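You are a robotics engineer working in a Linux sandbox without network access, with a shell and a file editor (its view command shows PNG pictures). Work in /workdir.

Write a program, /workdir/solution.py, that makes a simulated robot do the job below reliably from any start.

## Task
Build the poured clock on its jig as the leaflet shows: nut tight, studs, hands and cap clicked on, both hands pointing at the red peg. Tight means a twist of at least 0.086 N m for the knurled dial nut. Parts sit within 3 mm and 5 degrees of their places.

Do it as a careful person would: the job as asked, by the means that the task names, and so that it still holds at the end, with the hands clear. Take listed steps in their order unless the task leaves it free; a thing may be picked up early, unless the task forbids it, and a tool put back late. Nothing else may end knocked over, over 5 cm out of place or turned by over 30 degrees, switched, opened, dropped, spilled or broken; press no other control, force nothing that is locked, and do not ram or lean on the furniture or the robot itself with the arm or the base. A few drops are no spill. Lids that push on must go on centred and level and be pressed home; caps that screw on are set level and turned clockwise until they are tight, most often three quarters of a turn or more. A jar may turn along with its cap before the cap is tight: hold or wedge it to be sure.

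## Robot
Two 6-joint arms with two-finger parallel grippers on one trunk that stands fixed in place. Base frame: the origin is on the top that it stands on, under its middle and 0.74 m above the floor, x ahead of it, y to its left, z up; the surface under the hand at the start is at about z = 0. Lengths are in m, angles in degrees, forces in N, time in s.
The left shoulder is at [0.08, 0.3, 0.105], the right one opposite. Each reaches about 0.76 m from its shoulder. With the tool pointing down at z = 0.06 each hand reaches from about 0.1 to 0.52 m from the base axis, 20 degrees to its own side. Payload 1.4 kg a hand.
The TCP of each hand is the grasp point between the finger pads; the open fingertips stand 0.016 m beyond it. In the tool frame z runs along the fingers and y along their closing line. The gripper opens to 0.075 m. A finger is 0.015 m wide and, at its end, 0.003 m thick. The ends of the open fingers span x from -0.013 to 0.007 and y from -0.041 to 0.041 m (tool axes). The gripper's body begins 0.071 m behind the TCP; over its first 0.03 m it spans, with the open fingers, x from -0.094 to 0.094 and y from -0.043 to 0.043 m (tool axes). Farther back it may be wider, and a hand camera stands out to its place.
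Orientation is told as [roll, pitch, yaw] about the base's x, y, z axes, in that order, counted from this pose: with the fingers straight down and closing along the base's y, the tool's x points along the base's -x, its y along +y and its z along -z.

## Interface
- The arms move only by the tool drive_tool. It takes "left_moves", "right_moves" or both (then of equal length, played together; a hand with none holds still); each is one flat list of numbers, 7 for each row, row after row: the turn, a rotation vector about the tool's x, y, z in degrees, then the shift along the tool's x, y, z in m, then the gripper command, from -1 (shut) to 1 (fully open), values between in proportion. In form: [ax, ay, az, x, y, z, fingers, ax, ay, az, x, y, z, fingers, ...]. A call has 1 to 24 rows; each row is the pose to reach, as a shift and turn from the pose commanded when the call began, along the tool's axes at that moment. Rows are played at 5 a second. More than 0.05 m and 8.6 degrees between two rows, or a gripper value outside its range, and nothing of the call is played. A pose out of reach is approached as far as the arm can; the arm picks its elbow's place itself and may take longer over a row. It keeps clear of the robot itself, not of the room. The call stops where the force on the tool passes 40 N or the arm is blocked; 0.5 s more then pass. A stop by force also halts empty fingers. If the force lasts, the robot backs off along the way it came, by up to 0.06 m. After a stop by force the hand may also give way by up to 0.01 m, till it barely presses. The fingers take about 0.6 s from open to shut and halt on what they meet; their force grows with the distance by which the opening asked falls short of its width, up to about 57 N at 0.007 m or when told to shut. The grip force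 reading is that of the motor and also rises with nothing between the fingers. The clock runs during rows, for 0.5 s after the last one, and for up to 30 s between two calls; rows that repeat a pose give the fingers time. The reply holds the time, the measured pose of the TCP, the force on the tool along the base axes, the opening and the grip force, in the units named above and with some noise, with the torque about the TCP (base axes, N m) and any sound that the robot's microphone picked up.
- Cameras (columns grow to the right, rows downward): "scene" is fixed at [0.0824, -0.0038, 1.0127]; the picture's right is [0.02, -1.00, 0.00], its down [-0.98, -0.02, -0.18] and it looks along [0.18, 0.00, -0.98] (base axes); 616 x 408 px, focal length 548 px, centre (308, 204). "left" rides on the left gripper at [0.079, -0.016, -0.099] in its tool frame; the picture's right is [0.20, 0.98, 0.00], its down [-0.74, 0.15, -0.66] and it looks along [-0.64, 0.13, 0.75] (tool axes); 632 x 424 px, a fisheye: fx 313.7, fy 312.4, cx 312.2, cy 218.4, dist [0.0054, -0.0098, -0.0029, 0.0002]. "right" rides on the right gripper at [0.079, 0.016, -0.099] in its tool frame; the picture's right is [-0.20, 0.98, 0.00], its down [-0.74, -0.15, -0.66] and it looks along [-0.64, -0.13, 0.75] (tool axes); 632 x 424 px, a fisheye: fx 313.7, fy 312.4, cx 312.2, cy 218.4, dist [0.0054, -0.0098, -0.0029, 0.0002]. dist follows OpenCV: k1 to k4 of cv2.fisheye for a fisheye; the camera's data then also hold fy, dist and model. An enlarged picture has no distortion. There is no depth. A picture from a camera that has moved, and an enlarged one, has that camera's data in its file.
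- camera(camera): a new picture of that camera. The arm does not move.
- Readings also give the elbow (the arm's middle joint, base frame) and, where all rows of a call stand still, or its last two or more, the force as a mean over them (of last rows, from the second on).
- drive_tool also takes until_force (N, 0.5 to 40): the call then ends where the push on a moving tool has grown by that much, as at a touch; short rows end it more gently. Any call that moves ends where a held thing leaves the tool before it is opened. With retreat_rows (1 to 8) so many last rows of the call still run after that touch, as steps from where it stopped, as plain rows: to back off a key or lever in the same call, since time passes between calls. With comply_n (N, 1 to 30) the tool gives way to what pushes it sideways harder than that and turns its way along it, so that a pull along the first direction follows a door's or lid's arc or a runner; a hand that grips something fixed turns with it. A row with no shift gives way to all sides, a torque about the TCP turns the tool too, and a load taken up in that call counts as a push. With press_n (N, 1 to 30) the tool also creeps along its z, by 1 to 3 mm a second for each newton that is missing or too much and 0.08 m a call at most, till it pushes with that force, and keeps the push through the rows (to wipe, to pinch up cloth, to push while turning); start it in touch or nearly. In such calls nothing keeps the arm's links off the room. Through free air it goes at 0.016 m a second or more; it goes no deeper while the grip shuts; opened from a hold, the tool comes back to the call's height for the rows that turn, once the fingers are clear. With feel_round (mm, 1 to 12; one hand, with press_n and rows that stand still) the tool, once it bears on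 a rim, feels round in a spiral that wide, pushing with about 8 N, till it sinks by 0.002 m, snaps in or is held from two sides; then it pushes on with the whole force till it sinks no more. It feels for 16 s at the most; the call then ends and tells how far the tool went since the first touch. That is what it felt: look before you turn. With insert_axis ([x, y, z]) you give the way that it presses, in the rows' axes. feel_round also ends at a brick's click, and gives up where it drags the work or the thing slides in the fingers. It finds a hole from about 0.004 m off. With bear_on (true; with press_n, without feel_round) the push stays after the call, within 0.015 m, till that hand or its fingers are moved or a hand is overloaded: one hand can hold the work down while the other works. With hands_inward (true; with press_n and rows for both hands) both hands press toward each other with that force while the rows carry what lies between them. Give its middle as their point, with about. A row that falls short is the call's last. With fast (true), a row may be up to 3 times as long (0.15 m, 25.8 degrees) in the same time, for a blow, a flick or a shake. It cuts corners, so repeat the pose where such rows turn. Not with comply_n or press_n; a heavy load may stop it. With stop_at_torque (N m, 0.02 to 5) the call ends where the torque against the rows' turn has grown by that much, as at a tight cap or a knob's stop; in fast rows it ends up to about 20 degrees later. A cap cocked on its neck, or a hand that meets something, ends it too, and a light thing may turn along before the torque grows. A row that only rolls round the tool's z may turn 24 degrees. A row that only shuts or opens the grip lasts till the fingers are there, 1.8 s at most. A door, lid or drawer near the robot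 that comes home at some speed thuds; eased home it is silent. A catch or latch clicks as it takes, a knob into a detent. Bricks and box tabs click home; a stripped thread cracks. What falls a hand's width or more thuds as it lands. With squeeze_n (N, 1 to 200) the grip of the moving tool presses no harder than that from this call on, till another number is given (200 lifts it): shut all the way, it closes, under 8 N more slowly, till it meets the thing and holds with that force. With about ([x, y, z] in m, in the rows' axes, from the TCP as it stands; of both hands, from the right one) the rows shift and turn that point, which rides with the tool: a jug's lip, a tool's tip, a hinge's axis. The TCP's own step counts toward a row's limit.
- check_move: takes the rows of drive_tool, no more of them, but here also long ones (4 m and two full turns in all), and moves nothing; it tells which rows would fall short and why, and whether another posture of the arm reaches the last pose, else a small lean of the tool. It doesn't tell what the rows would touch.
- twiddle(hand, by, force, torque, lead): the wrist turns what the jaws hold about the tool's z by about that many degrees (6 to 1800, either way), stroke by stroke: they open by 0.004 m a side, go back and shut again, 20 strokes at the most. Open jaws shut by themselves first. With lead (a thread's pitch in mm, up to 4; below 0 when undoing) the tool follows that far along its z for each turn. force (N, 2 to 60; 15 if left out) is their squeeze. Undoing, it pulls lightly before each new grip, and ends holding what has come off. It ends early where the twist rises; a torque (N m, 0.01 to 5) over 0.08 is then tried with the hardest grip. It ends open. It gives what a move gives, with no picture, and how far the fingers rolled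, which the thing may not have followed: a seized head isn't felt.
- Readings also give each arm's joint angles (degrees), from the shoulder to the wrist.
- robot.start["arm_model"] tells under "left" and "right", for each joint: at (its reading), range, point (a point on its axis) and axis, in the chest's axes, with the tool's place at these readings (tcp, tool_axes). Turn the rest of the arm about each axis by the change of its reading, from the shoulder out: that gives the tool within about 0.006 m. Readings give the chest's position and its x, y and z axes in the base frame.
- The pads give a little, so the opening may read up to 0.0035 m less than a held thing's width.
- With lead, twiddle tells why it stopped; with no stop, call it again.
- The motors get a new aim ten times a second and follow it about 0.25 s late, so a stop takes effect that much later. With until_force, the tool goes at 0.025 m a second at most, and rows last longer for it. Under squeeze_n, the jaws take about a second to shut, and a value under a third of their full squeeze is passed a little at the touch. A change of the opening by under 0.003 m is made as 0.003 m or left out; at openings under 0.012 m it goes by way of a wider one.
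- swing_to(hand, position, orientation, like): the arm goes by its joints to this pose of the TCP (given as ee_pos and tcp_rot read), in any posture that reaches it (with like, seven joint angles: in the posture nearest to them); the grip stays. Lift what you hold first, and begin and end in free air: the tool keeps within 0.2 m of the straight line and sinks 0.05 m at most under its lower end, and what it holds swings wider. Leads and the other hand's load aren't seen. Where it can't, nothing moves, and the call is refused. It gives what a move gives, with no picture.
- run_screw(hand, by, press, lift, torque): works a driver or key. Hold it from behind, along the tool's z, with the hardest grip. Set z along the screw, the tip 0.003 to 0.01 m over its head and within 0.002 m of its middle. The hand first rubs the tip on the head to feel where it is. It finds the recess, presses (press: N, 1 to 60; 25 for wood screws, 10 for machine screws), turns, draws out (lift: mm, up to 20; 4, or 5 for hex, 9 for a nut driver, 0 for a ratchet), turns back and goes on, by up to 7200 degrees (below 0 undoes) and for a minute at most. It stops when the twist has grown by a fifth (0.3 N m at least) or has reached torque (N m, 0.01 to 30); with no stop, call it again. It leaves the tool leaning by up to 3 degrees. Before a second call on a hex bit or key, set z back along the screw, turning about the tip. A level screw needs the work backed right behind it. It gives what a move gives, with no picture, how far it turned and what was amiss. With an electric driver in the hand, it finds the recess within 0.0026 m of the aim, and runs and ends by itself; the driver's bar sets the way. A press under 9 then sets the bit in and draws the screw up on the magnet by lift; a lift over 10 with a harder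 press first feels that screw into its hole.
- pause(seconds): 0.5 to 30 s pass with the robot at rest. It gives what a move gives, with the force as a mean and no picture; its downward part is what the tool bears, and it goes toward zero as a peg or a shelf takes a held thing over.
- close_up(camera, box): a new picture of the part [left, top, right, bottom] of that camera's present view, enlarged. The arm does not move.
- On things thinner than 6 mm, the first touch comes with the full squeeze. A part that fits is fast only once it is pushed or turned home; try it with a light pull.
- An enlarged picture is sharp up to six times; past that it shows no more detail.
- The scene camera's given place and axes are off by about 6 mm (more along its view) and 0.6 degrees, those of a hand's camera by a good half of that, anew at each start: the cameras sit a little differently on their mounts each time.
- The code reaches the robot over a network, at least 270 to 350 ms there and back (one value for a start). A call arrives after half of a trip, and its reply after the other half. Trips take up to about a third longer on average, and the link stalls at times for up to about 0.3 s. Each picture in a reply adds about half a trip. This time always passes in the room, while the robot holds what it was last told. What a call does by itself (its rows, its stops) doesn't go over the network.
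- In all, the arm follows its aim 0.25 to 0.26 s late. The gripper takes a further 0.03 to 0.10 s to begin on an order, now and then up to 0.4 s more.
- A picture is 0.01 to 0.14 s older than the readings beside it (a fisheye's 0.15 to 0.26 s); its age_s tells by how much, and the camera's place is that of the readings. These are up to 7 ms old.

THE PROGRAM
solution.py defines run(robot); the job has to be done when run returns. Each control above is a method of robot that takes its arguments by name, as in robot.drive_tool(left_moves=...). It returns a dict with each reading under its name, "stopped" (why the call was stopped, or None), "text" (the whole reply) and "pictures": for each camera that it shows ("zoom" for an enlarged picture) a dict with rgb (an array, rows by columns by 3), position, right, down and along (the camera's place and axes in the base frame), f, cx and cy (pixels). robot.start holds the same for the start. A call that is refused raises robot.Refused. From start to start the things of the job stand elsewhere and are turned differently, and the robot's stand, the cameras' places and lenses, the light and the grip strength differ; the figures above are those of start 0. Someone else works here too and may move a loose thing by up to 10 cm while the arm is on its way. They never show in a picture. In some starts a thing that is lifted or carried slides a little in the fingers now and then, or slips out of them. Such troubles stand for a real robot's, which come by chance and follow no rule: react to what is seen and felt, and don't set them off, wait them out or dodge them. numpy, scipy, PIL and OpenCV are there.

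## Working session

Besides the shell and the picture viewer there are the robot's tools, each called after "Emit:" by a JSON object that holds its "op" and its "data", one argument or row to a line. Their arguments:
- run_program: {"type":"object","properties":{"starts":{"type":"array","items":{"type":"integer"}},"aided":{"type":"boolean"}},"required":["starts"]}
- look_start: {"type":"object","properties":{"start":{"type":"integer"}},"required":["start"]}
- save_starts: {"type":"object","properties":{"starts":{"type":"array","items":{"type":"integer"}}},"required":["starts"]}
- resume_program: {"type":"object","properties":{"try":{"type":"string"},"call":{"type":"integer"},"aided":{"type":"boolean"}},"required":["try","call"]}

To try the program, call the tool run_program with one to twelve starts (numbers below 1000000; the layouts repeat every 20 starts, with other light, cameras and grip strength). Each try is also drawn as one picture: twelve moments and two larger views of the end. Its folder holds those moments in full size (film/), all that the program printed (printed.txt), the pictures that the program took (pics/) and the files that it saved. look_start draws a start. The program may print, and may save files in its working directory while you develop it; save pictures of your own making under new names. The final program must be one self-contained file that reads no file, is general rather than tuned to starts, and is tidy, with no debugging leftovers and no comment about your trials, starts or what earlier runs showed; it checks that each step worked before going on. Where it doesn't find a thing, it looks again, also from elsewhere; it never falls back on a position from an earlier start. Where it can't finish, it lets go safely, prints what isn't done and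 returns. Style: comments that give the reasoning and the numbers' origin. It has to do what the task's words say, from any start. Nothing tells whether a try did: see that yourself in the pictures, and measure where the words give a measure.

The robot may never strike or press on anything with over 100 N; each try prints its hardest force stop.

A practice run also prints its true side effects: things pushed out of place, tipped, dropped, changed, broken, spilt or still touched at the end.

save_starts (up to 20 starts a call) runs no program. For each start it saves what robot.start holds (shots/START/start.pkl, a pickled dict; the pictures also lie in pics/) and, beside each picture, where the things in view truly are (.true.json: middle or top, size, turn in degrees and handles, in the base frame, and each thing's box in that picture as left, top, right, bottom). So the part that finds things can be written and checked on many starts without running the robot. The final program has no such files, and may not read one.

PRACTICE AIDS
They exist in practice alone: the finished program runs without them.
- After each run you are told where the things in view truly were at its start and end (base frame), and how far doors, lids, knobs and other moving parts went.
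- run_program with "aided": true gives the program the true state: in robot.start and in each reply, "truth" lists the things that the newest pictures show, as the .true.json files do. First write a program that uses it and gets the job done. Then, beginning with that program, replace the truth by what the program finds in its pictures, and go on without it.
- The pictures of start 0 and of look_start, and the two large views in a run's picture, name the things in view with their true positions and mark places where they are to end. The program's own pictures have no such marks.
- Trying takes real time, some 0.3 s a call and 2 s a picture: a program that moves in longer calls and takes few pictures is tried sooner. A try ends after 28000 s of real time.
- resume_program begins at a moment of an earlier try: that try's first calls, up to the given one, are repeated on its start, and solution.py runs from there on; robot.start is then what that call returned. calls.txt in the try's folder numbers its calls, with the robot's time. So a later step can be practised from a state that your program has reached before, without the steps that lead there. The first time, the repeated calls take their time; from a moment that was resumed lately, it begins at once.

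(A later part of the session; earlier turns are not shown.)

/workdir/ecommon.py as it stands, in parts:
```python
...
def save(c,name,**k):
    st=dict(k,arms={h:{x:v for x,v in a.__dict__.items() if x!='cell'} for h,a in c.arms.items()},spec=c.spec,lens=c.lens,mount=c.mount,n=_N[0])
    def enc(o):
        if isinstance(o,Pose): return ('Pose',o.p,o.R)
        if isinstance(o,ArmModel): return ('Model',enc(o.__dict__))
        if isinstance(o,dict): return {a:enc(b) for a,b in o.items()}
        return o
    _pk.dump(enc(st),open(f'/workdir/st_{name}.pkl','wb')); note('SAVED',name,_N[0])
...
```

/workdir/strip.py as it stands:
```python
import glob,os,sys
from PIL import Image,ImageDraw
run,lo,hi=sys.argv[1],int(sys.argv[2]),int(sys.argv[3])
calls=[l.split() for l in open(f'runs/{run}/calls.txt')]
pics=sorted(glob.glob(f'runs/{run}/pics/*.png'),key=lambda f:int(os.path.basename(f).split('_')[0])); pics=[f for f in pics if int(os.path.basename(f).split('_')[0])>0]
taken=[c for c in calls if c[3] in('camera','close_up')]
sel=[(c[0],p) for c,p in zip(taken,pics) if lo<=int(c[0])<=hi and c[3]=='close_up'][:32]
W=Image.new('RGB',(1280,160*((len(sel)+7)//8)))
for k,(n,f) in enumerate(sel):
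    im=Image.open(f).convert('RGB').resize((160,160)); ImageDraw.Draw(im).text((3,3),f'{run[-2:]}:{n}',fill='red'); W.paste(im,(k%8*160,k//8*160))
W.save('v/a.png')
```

View /workdir/v/a.png

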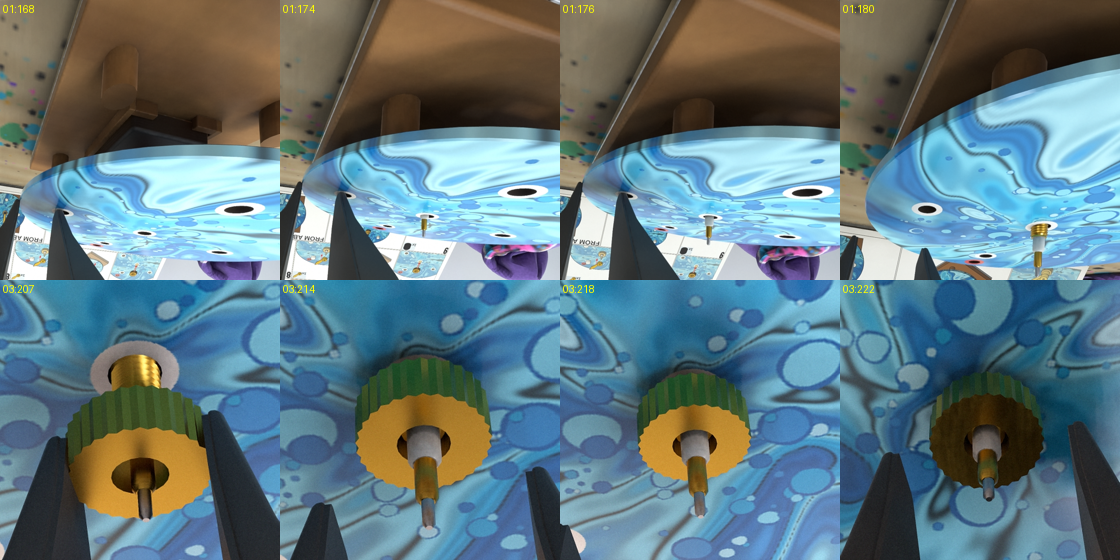

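View /workdir/runs/083_start110/film.png

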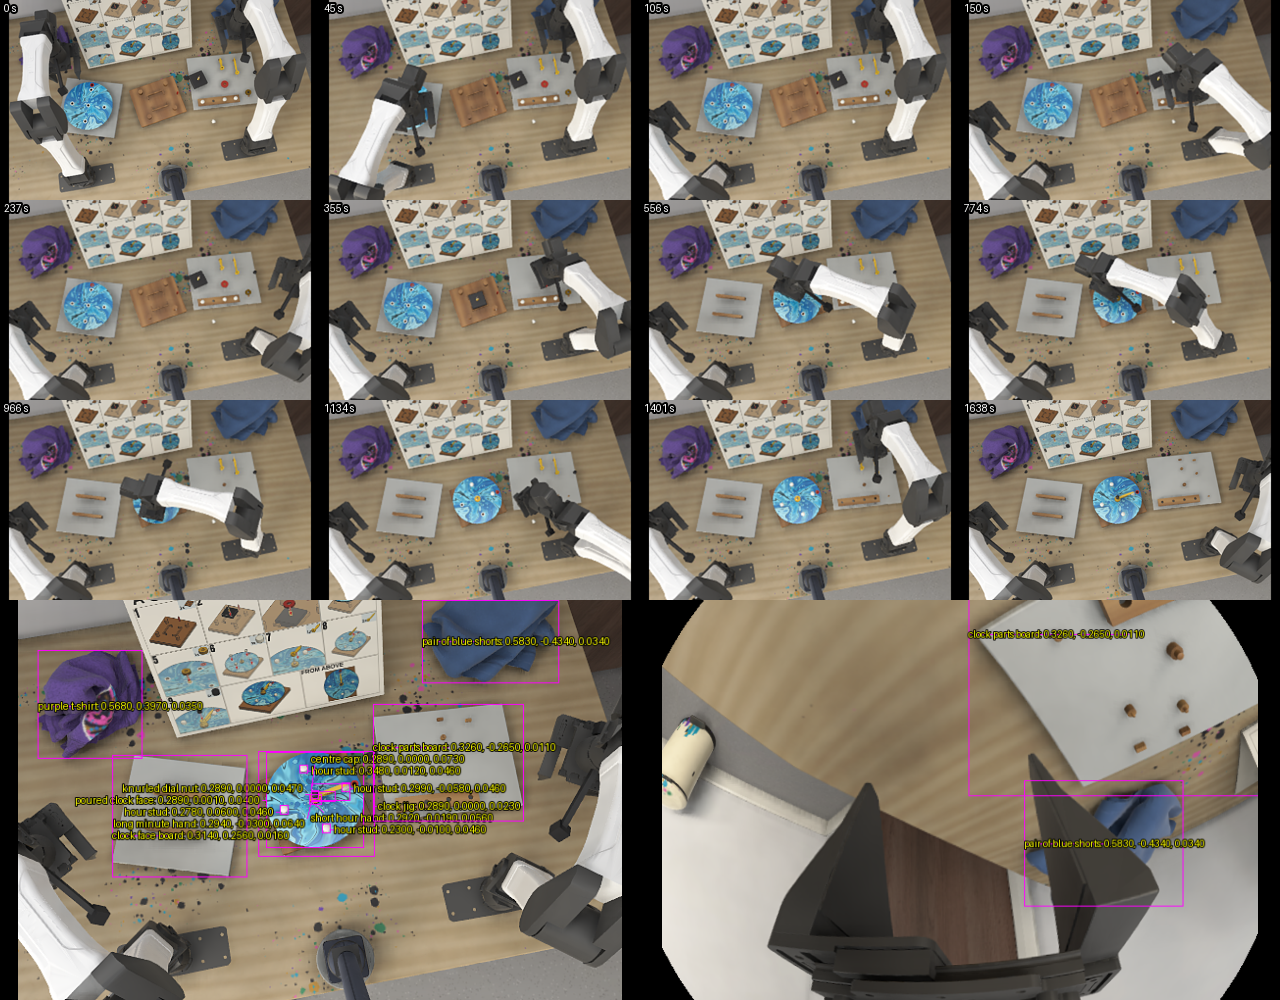

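```bash
cd /workdir && sed -n 174,184p runs/081_start101/calls.txt | tr '\n' ';'; echo; sed -n 220,227p runs/081_start103/calls.txt | tr '\n' ';'; echo; python3 strip.py 081_start101 176 300 && cp v/a.png v/e.png && python3 strip.py 081_start103 214 340 && python3 -c "
from PIL import Image
a,b=Image.open('v/e.png').crop((0,0,1280,160)),Image.open('v/a.png').crop((0,0,1280,160)); c=Image.open('v/b.png')
W=Image.new('RGB',(1280,320+c.size[1])); W.paste(a,(0,0)); W.paste(b,(0,160)); W.paste(c,(0,320)); W.save('v/d.png')"; sed -n '/^def lay(/,/^def press/p;/^def start_nut/,/^def mount_stud/p' solution.py; cmp solution.py solution_082.py
```

```text
174 499.0 s close_up;175 503.4 s drive_tool;176 503.8 s close_up;177 505.4 s drive_tool;178 507.2 s drive_tool;179 508.8 s drive_tool;180 509.1 s close_up;181 510.9 s drive_tool;182 516.6 s drive_tool;183 516.9 s camera;184 522.7 s drive_tool;
220 584.0 s drive_tool;221 586.7 s drive_tool;222 587.0 s close_up;223 588.8 s drive_tool;224 594.5 s drive_tool;225 599.6 s drive_tool;226 599.9 s camera;227 605.8 s drive_tool;
def lay(_, arm, goal):
    """Set the load down; past its last rim nothing can hold it up."""
    arm.go(goal.moved(-UP * 0.5 * MM), stride=1.5 * MM, touch=True, shake=0.3)
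    return True


def lay_face(bench, arm, goal):
    """The pinch lets the face tilt, so its peg hole can be left on the peg's tip, 8 mm up: then it is swung to and fro."""
    face = arm.load
    seat = goal @ face.held
    for swing in (0, 2, -2, 4, -4):
        lay(bench, arm, about(seat.p, UP * swing) @ goal)
        bench.check_hold(arm)
        if max(face.pose.p[2], (face.pose @ [PEG_RADIUS * MM, 0, 0])[2]) < seat.p[2] + 4 * MM:
            return True
    return False


def press(bench, arm, goal):
def start_nut(bench):
    mount(bench, "nut", on_shaft(bench, NUT_START), shaft_mark(bench), [29, 8], [0.5], lay)


def nut_strokes(bench, point):
    """The arm, lean and yaws (clockwise) of the longest stroke round the nut; an upright hand is preferred."""
    strokes = []
    for arm, lean in itertools.product(bench.cell.arms.values(), (0, 8, 16, 24)):
        planner = bench.planner(arm, bench.the("nut"))
        yaws = bearing(arm.outward(point)) + np.arange(105, -106, -7)
        for free, run in itertools.groupby(yaws, lambda yaw: planner.cost(tips_at(point, yaw, lean), 0.031) < 4):
            strokes.append((arm, lean, list(run) if free else []))
    return max(strokes, key=lambda stroke: len(stroke[2]) - stroke[1] - 20 * length(stroke[0].outward(point)))


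def nut_height(bench, arm):
    """Measure the shaft and the nut on it; returns how far the nut still stands over its seat."""
    nut, movement = bench.the("nut"), bench.the("movement")
    edges, hidden_by = bench.look(arm, [nut], 0.012), bench.mounted("face")
    poses = [movement.pose.moved(UP * z * MM) for z in np.arange(-1, 2.1, 0.5)]
    score, shaft = fit(edges, SHAFT, poses, 3 * MM, [0, 0, 0, 1, 1, 1], hidden_by + [nut])
    poses = [shaft.moved(UP * z * MM) for z in np.arange(NUT_SEAT - 1, NUT_START + 3, 0.5)]
    nut_score, nut.pose = fit(edges, NUT, poses, 0.3 * MM, [0, 0, 0, 0.1, 0.1, 1], [Thing(None, shaft, shape=SHAFT)])
    if min(score, nut_score) < SEEN:
        raise Lost("the nut is not seen on the shaft")
    return nut.pose.p[2] - shaft.p[2] - NUT_SEAT * MM


def check_thread(bench):
    """The nut takes the thread one way up only. Upside down it slides right down, and has to be turned over."""
    for _ in range(3):
        arm, nut = bench.use("right"), bench.the("nut")
        bench.face_toward(arm, nut, 20)
        if nut_height(bench, arm) > 2 * MM:
            return
        bench.fixed.remove(nut)
        nut.floor = on_shaft(bench, NUT_SEAT).p[2]
        nut.pose, bench.loose["nut"] = nut.kind.resting(flat(nut.pose.p, nut.floor), turn([180, 0, 0])), [nut]
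        attempt(bench, start_nut)
    raise Trouble("the nut does not take the thread")


def tighten_nut(bench):
    """Turn the nut down stroke by stroke, till the twist stops the hand twice running with the nut on the face.

    The stop of 0.12 N m lies over the 0.086 that count as tight, but the twist grows by only 0.007 N m a degree and
    its reading scatters by 0.02. So a last nip with the hardest grip takes it to about 0.2, which the thread bears.
    The nut takes six turns; the fingers stay level with its middle all the way.
    """
    nut = bench.the("nut")
    arm, lean, yaws = nut_strokes(bench, on_shaft(bench, NUT_SEAT + 2).p)
    if len(yaws) < 10:
        raise Trouble("there is no room to turn the nut")
    arm, height = bench.use(arm.hand), on_shaft(bench, NUT_SEAT + 2).p[2]
    slow = np.arange(yaws[0], yaws[0] - 60, -3)

    def grips(yaws):
        return [tips_at(flat(nut.pose.p, height), yaw, lean) for yaw in yaws]

    def is_stopped(stroke, squeeze, twist):
        """Grip, turn through the stroke's yaws or till the twist is reached, let go and turn back."""
        arm.set_fingers(0, 7, squeeze_n=squeeze)
        if abs(arm.width - nut.kind.width) > 3 * MM:
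            arm.set_fingers(0.031, 4)
            raise Lost("the fingers have missed the nut")
        first = arm.pose
        stopped = arm.go(*grips(stroke[1:]), touch=True, stop_at_torque=twist)["stopped"]
        angle = (bearing(first.R[:, 1]) - bearing(arm.pose.R[:, 1]) + 20) % 360 - 20
        arm.set_fingers(0.031, 4)
        arm.go(*grips([yaw for yaw in yaws[::-1] if yaw > yaws[0] - angle] or yaws[:1]), shake=0.3)
        return bool(stopped)

    arm.travel(grips(yaws)[0].moved(UP * 0.016), 0.031, shake=0.3)
    nut_height(bench, arm)
    arm.go(grips(yaws)[0], stride=3 * MM, shake=0.3)
    for _ in range(int(10 * 360 / (yaws[0] - yaws[-1])) + 5):
        if all(is_stopped(stroke, nut.kind.squeeze, 0.12) for stroke in (yaws, slow)) and nut_height(bench, arm) < 0.8 * MM:
            is_stopped(slow[:12], 57, 0.2)
            arm.go(arm.pose.moved(UP * 0.022), stride=6 * MM)
            return
    raise Trouble("the nut does not get tight")


def mount_stud(bench):
```

View /workdir/v/d.png

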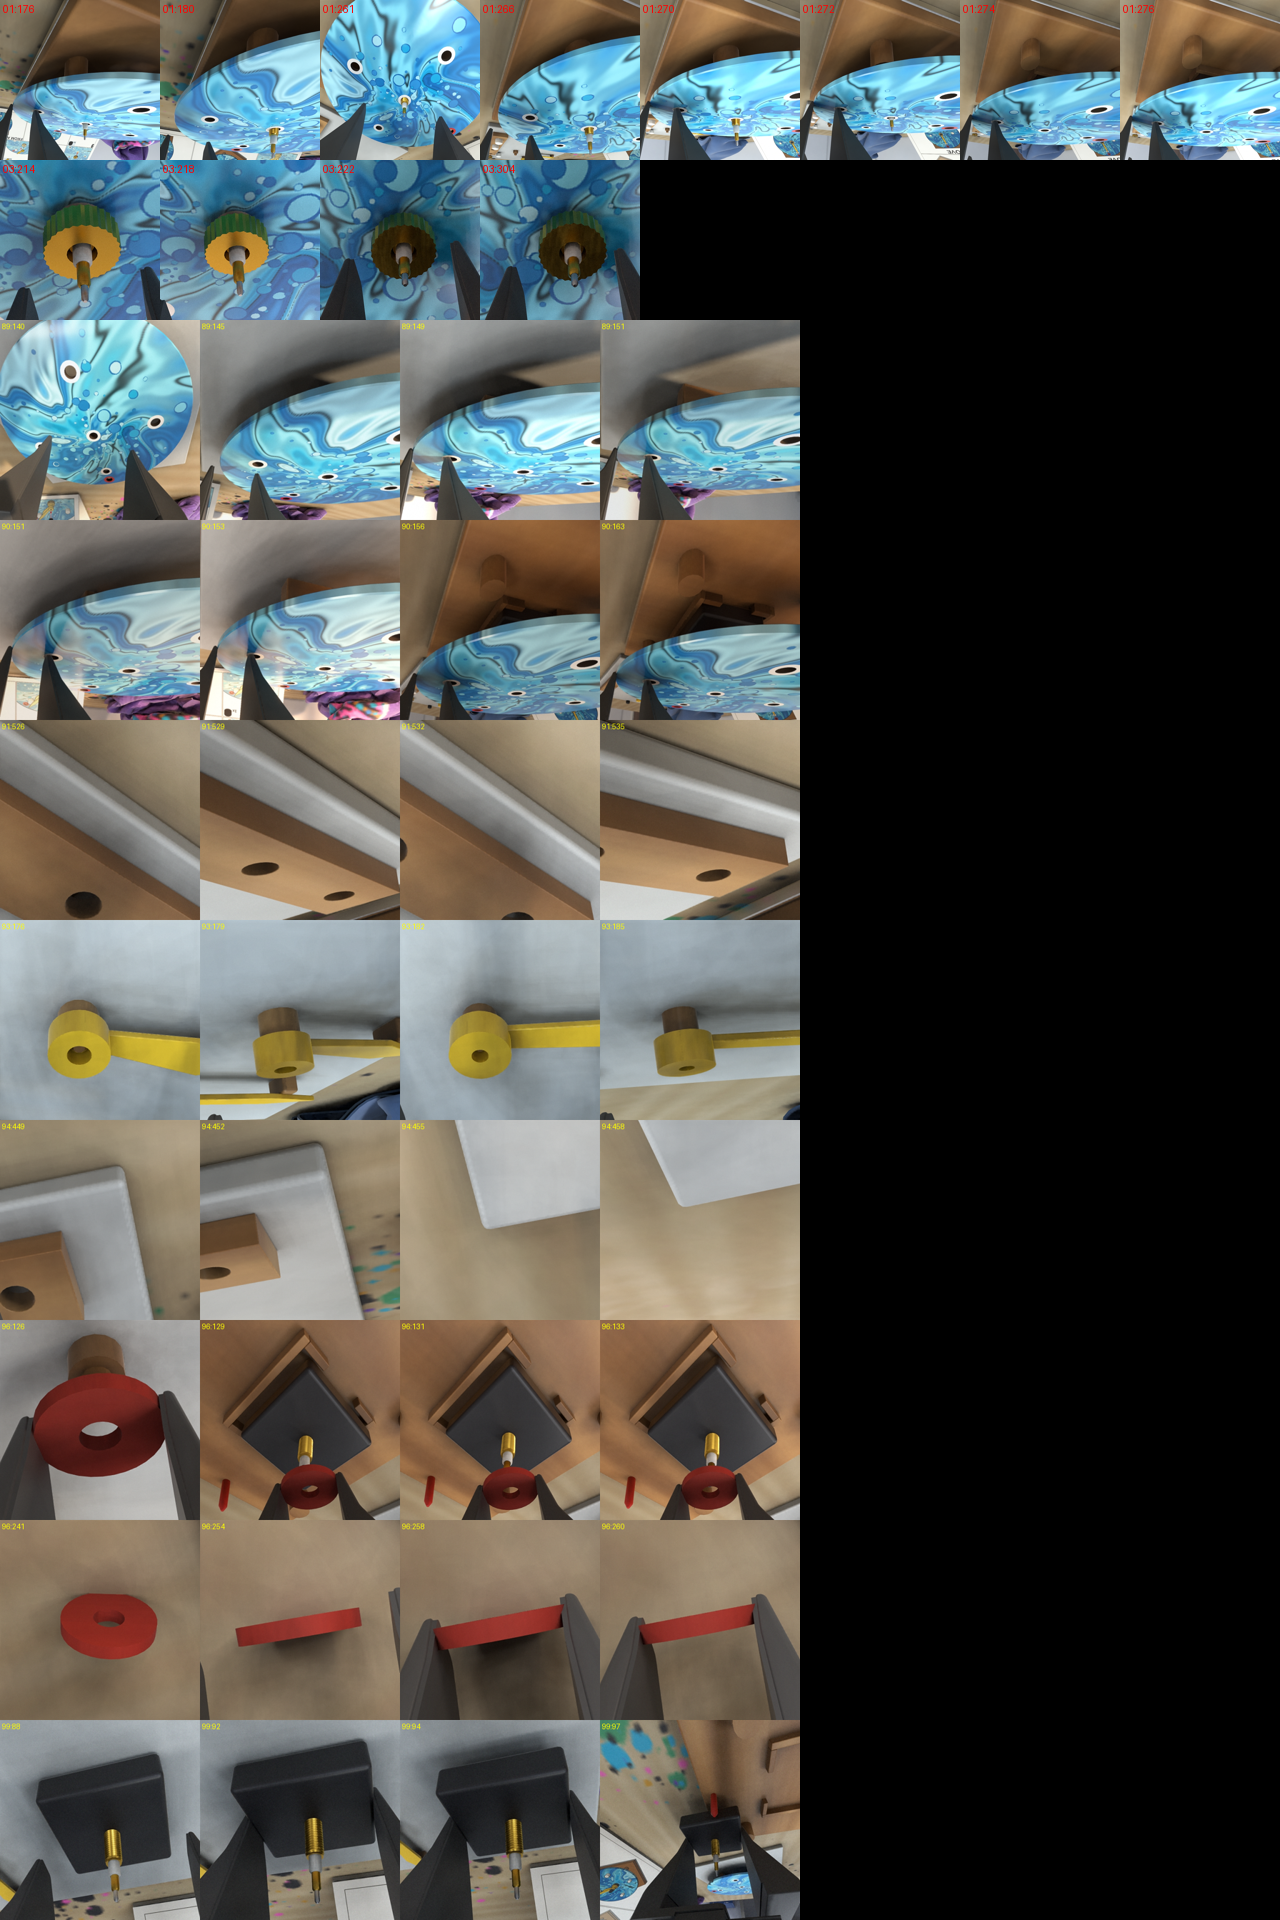

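Emit:
{"op": "run_program", "data": {
  "starts": [104],
  "aided": true
}}

```text
start 104: the program ran to its end; ended at 4091 s after 1463 calls; force stops 0; side effects: none; picture: runs/084_start104/film.png
truly, at the start (base frame, m): clock jig middle [0.262, 0.097, 0.023], turned -90.0 degrees; clock movement middle [0.336, -0.074, 0.036], turned -82.0 degrees; rubber washer middle [0.257, -0.153, 0.018], turned -90.0 degrees; poured clock face middle [0.261, 0.364, 0.034], turned -113.0 degrees; knurled dial nut middle [0.202, -0.238, 0.013], turned -90.0 degrees; hour stud middle [0.119, -0.049, 0.007], turned -98.0 degrees; hour stud middle [0.221, -0.111, 0.016], turned -95.0 degrees; hour stud middle [0.197, -0.142, 0.02], turned -90.0 degrees; hour stud middle [0.205, -0.216, 0.016], turned -2.0 degrees; short hour hand middle [0.341, -0.153, 0.02], turned -90.0 degrees; long minute hand middle [0.327, -0.208, 0.02], turned -90.0 degrees; centre cap middle [0.266, -0.316, 0.005], turned -65.0 degrees; pair of blue shorts middle [0.533, -0.334, 0.034], its own corners (two of the hem, then the upper outer ends) [[0.579, -0.344, 0.001], [0.57, -0.215, 0.001], [0.466, -0.216, 0.006], [0.44, -0.364, 0.002]], the middle of its top edge [0.513, -0.258, 0.001], 18% lying open; clock face board middle [0.261, 0.364, 0.016], turned -113.0 degrees; clock leaflet middle [0.529, 0.126, 0.133], turned -93.0 degrees; clock parts board middle [0.277, -0.153, 0.011], turned -90.0 degrees
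truly, at the end (base frame, m): clock jig middle [0.262, 0.097, 0.023], turned -90.0 degrees; poured clock face middle [0.262, 0.098, 0.04], turned -92.0 degrees; knurled dial nut middle [0.262, 0.098, 0.047], turned -137.0 degrees; hour stud middle [0.196, -0.057, 0.02], turned 166.0 degrees; hour stud middle [0.322, 0.096, 0.046], turned -52.0 degrees; hour stud middle [0.264, 0.158, 0.046], turned -75.0 degrees; hour stud middle [0.203, 0.099, 0.049], turned -89.0 degrees; short hour hand middle [0.341, -0.153, 0.02], turned -90.0 degrees; long minute hand middle [0.327, -0.208, 0.02], turned -90.0 degrees; centre cap middle [0.266, -0.316, 0.005], turned -65.0 degrees; clock face board middle [0.261, 0.364, 0.016], turned -113.0 degrees; clock parts board middle [0.277, -0.153, 0.011], turned -90.0 degrees; purple t-shirt middle [0.518, 0.497, 0.035], its own corners (two of the hem, then the upper outer ends) [[0.599, 0.492, 0.002], [0.523, 0.474, 0.001], [0.502, 0.595, 0.001], [0.579, 0.424, 0.003]], the middle of its top edge [0.426, 0.55, 0.002], 17% lying open; pair of blue shorts middle [0.533, -0.334, 0.034], its own corners (two of the hem, then the upper outer ends) [[0.579, -0.344, 0.001], [0.57, -0.215, 0.001], [0.466, -0.216, 0.006], [0.44, -0.364, 0.002]], the middle of its top edge [0.513, -0.258, 0.001], 18% lying open; clock leaflet middle [0.529, 0.126, 0.133], turned -93.0 degrees
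Stopped: the seat of the stud is not where it was. Not done: stud 3 clicked in; stud 4 clicked in; hour hand clicked on, pointing at the peg; minute hand clicked on, pointing at the peg; cap clicked on, with both hands still at the peg.
```

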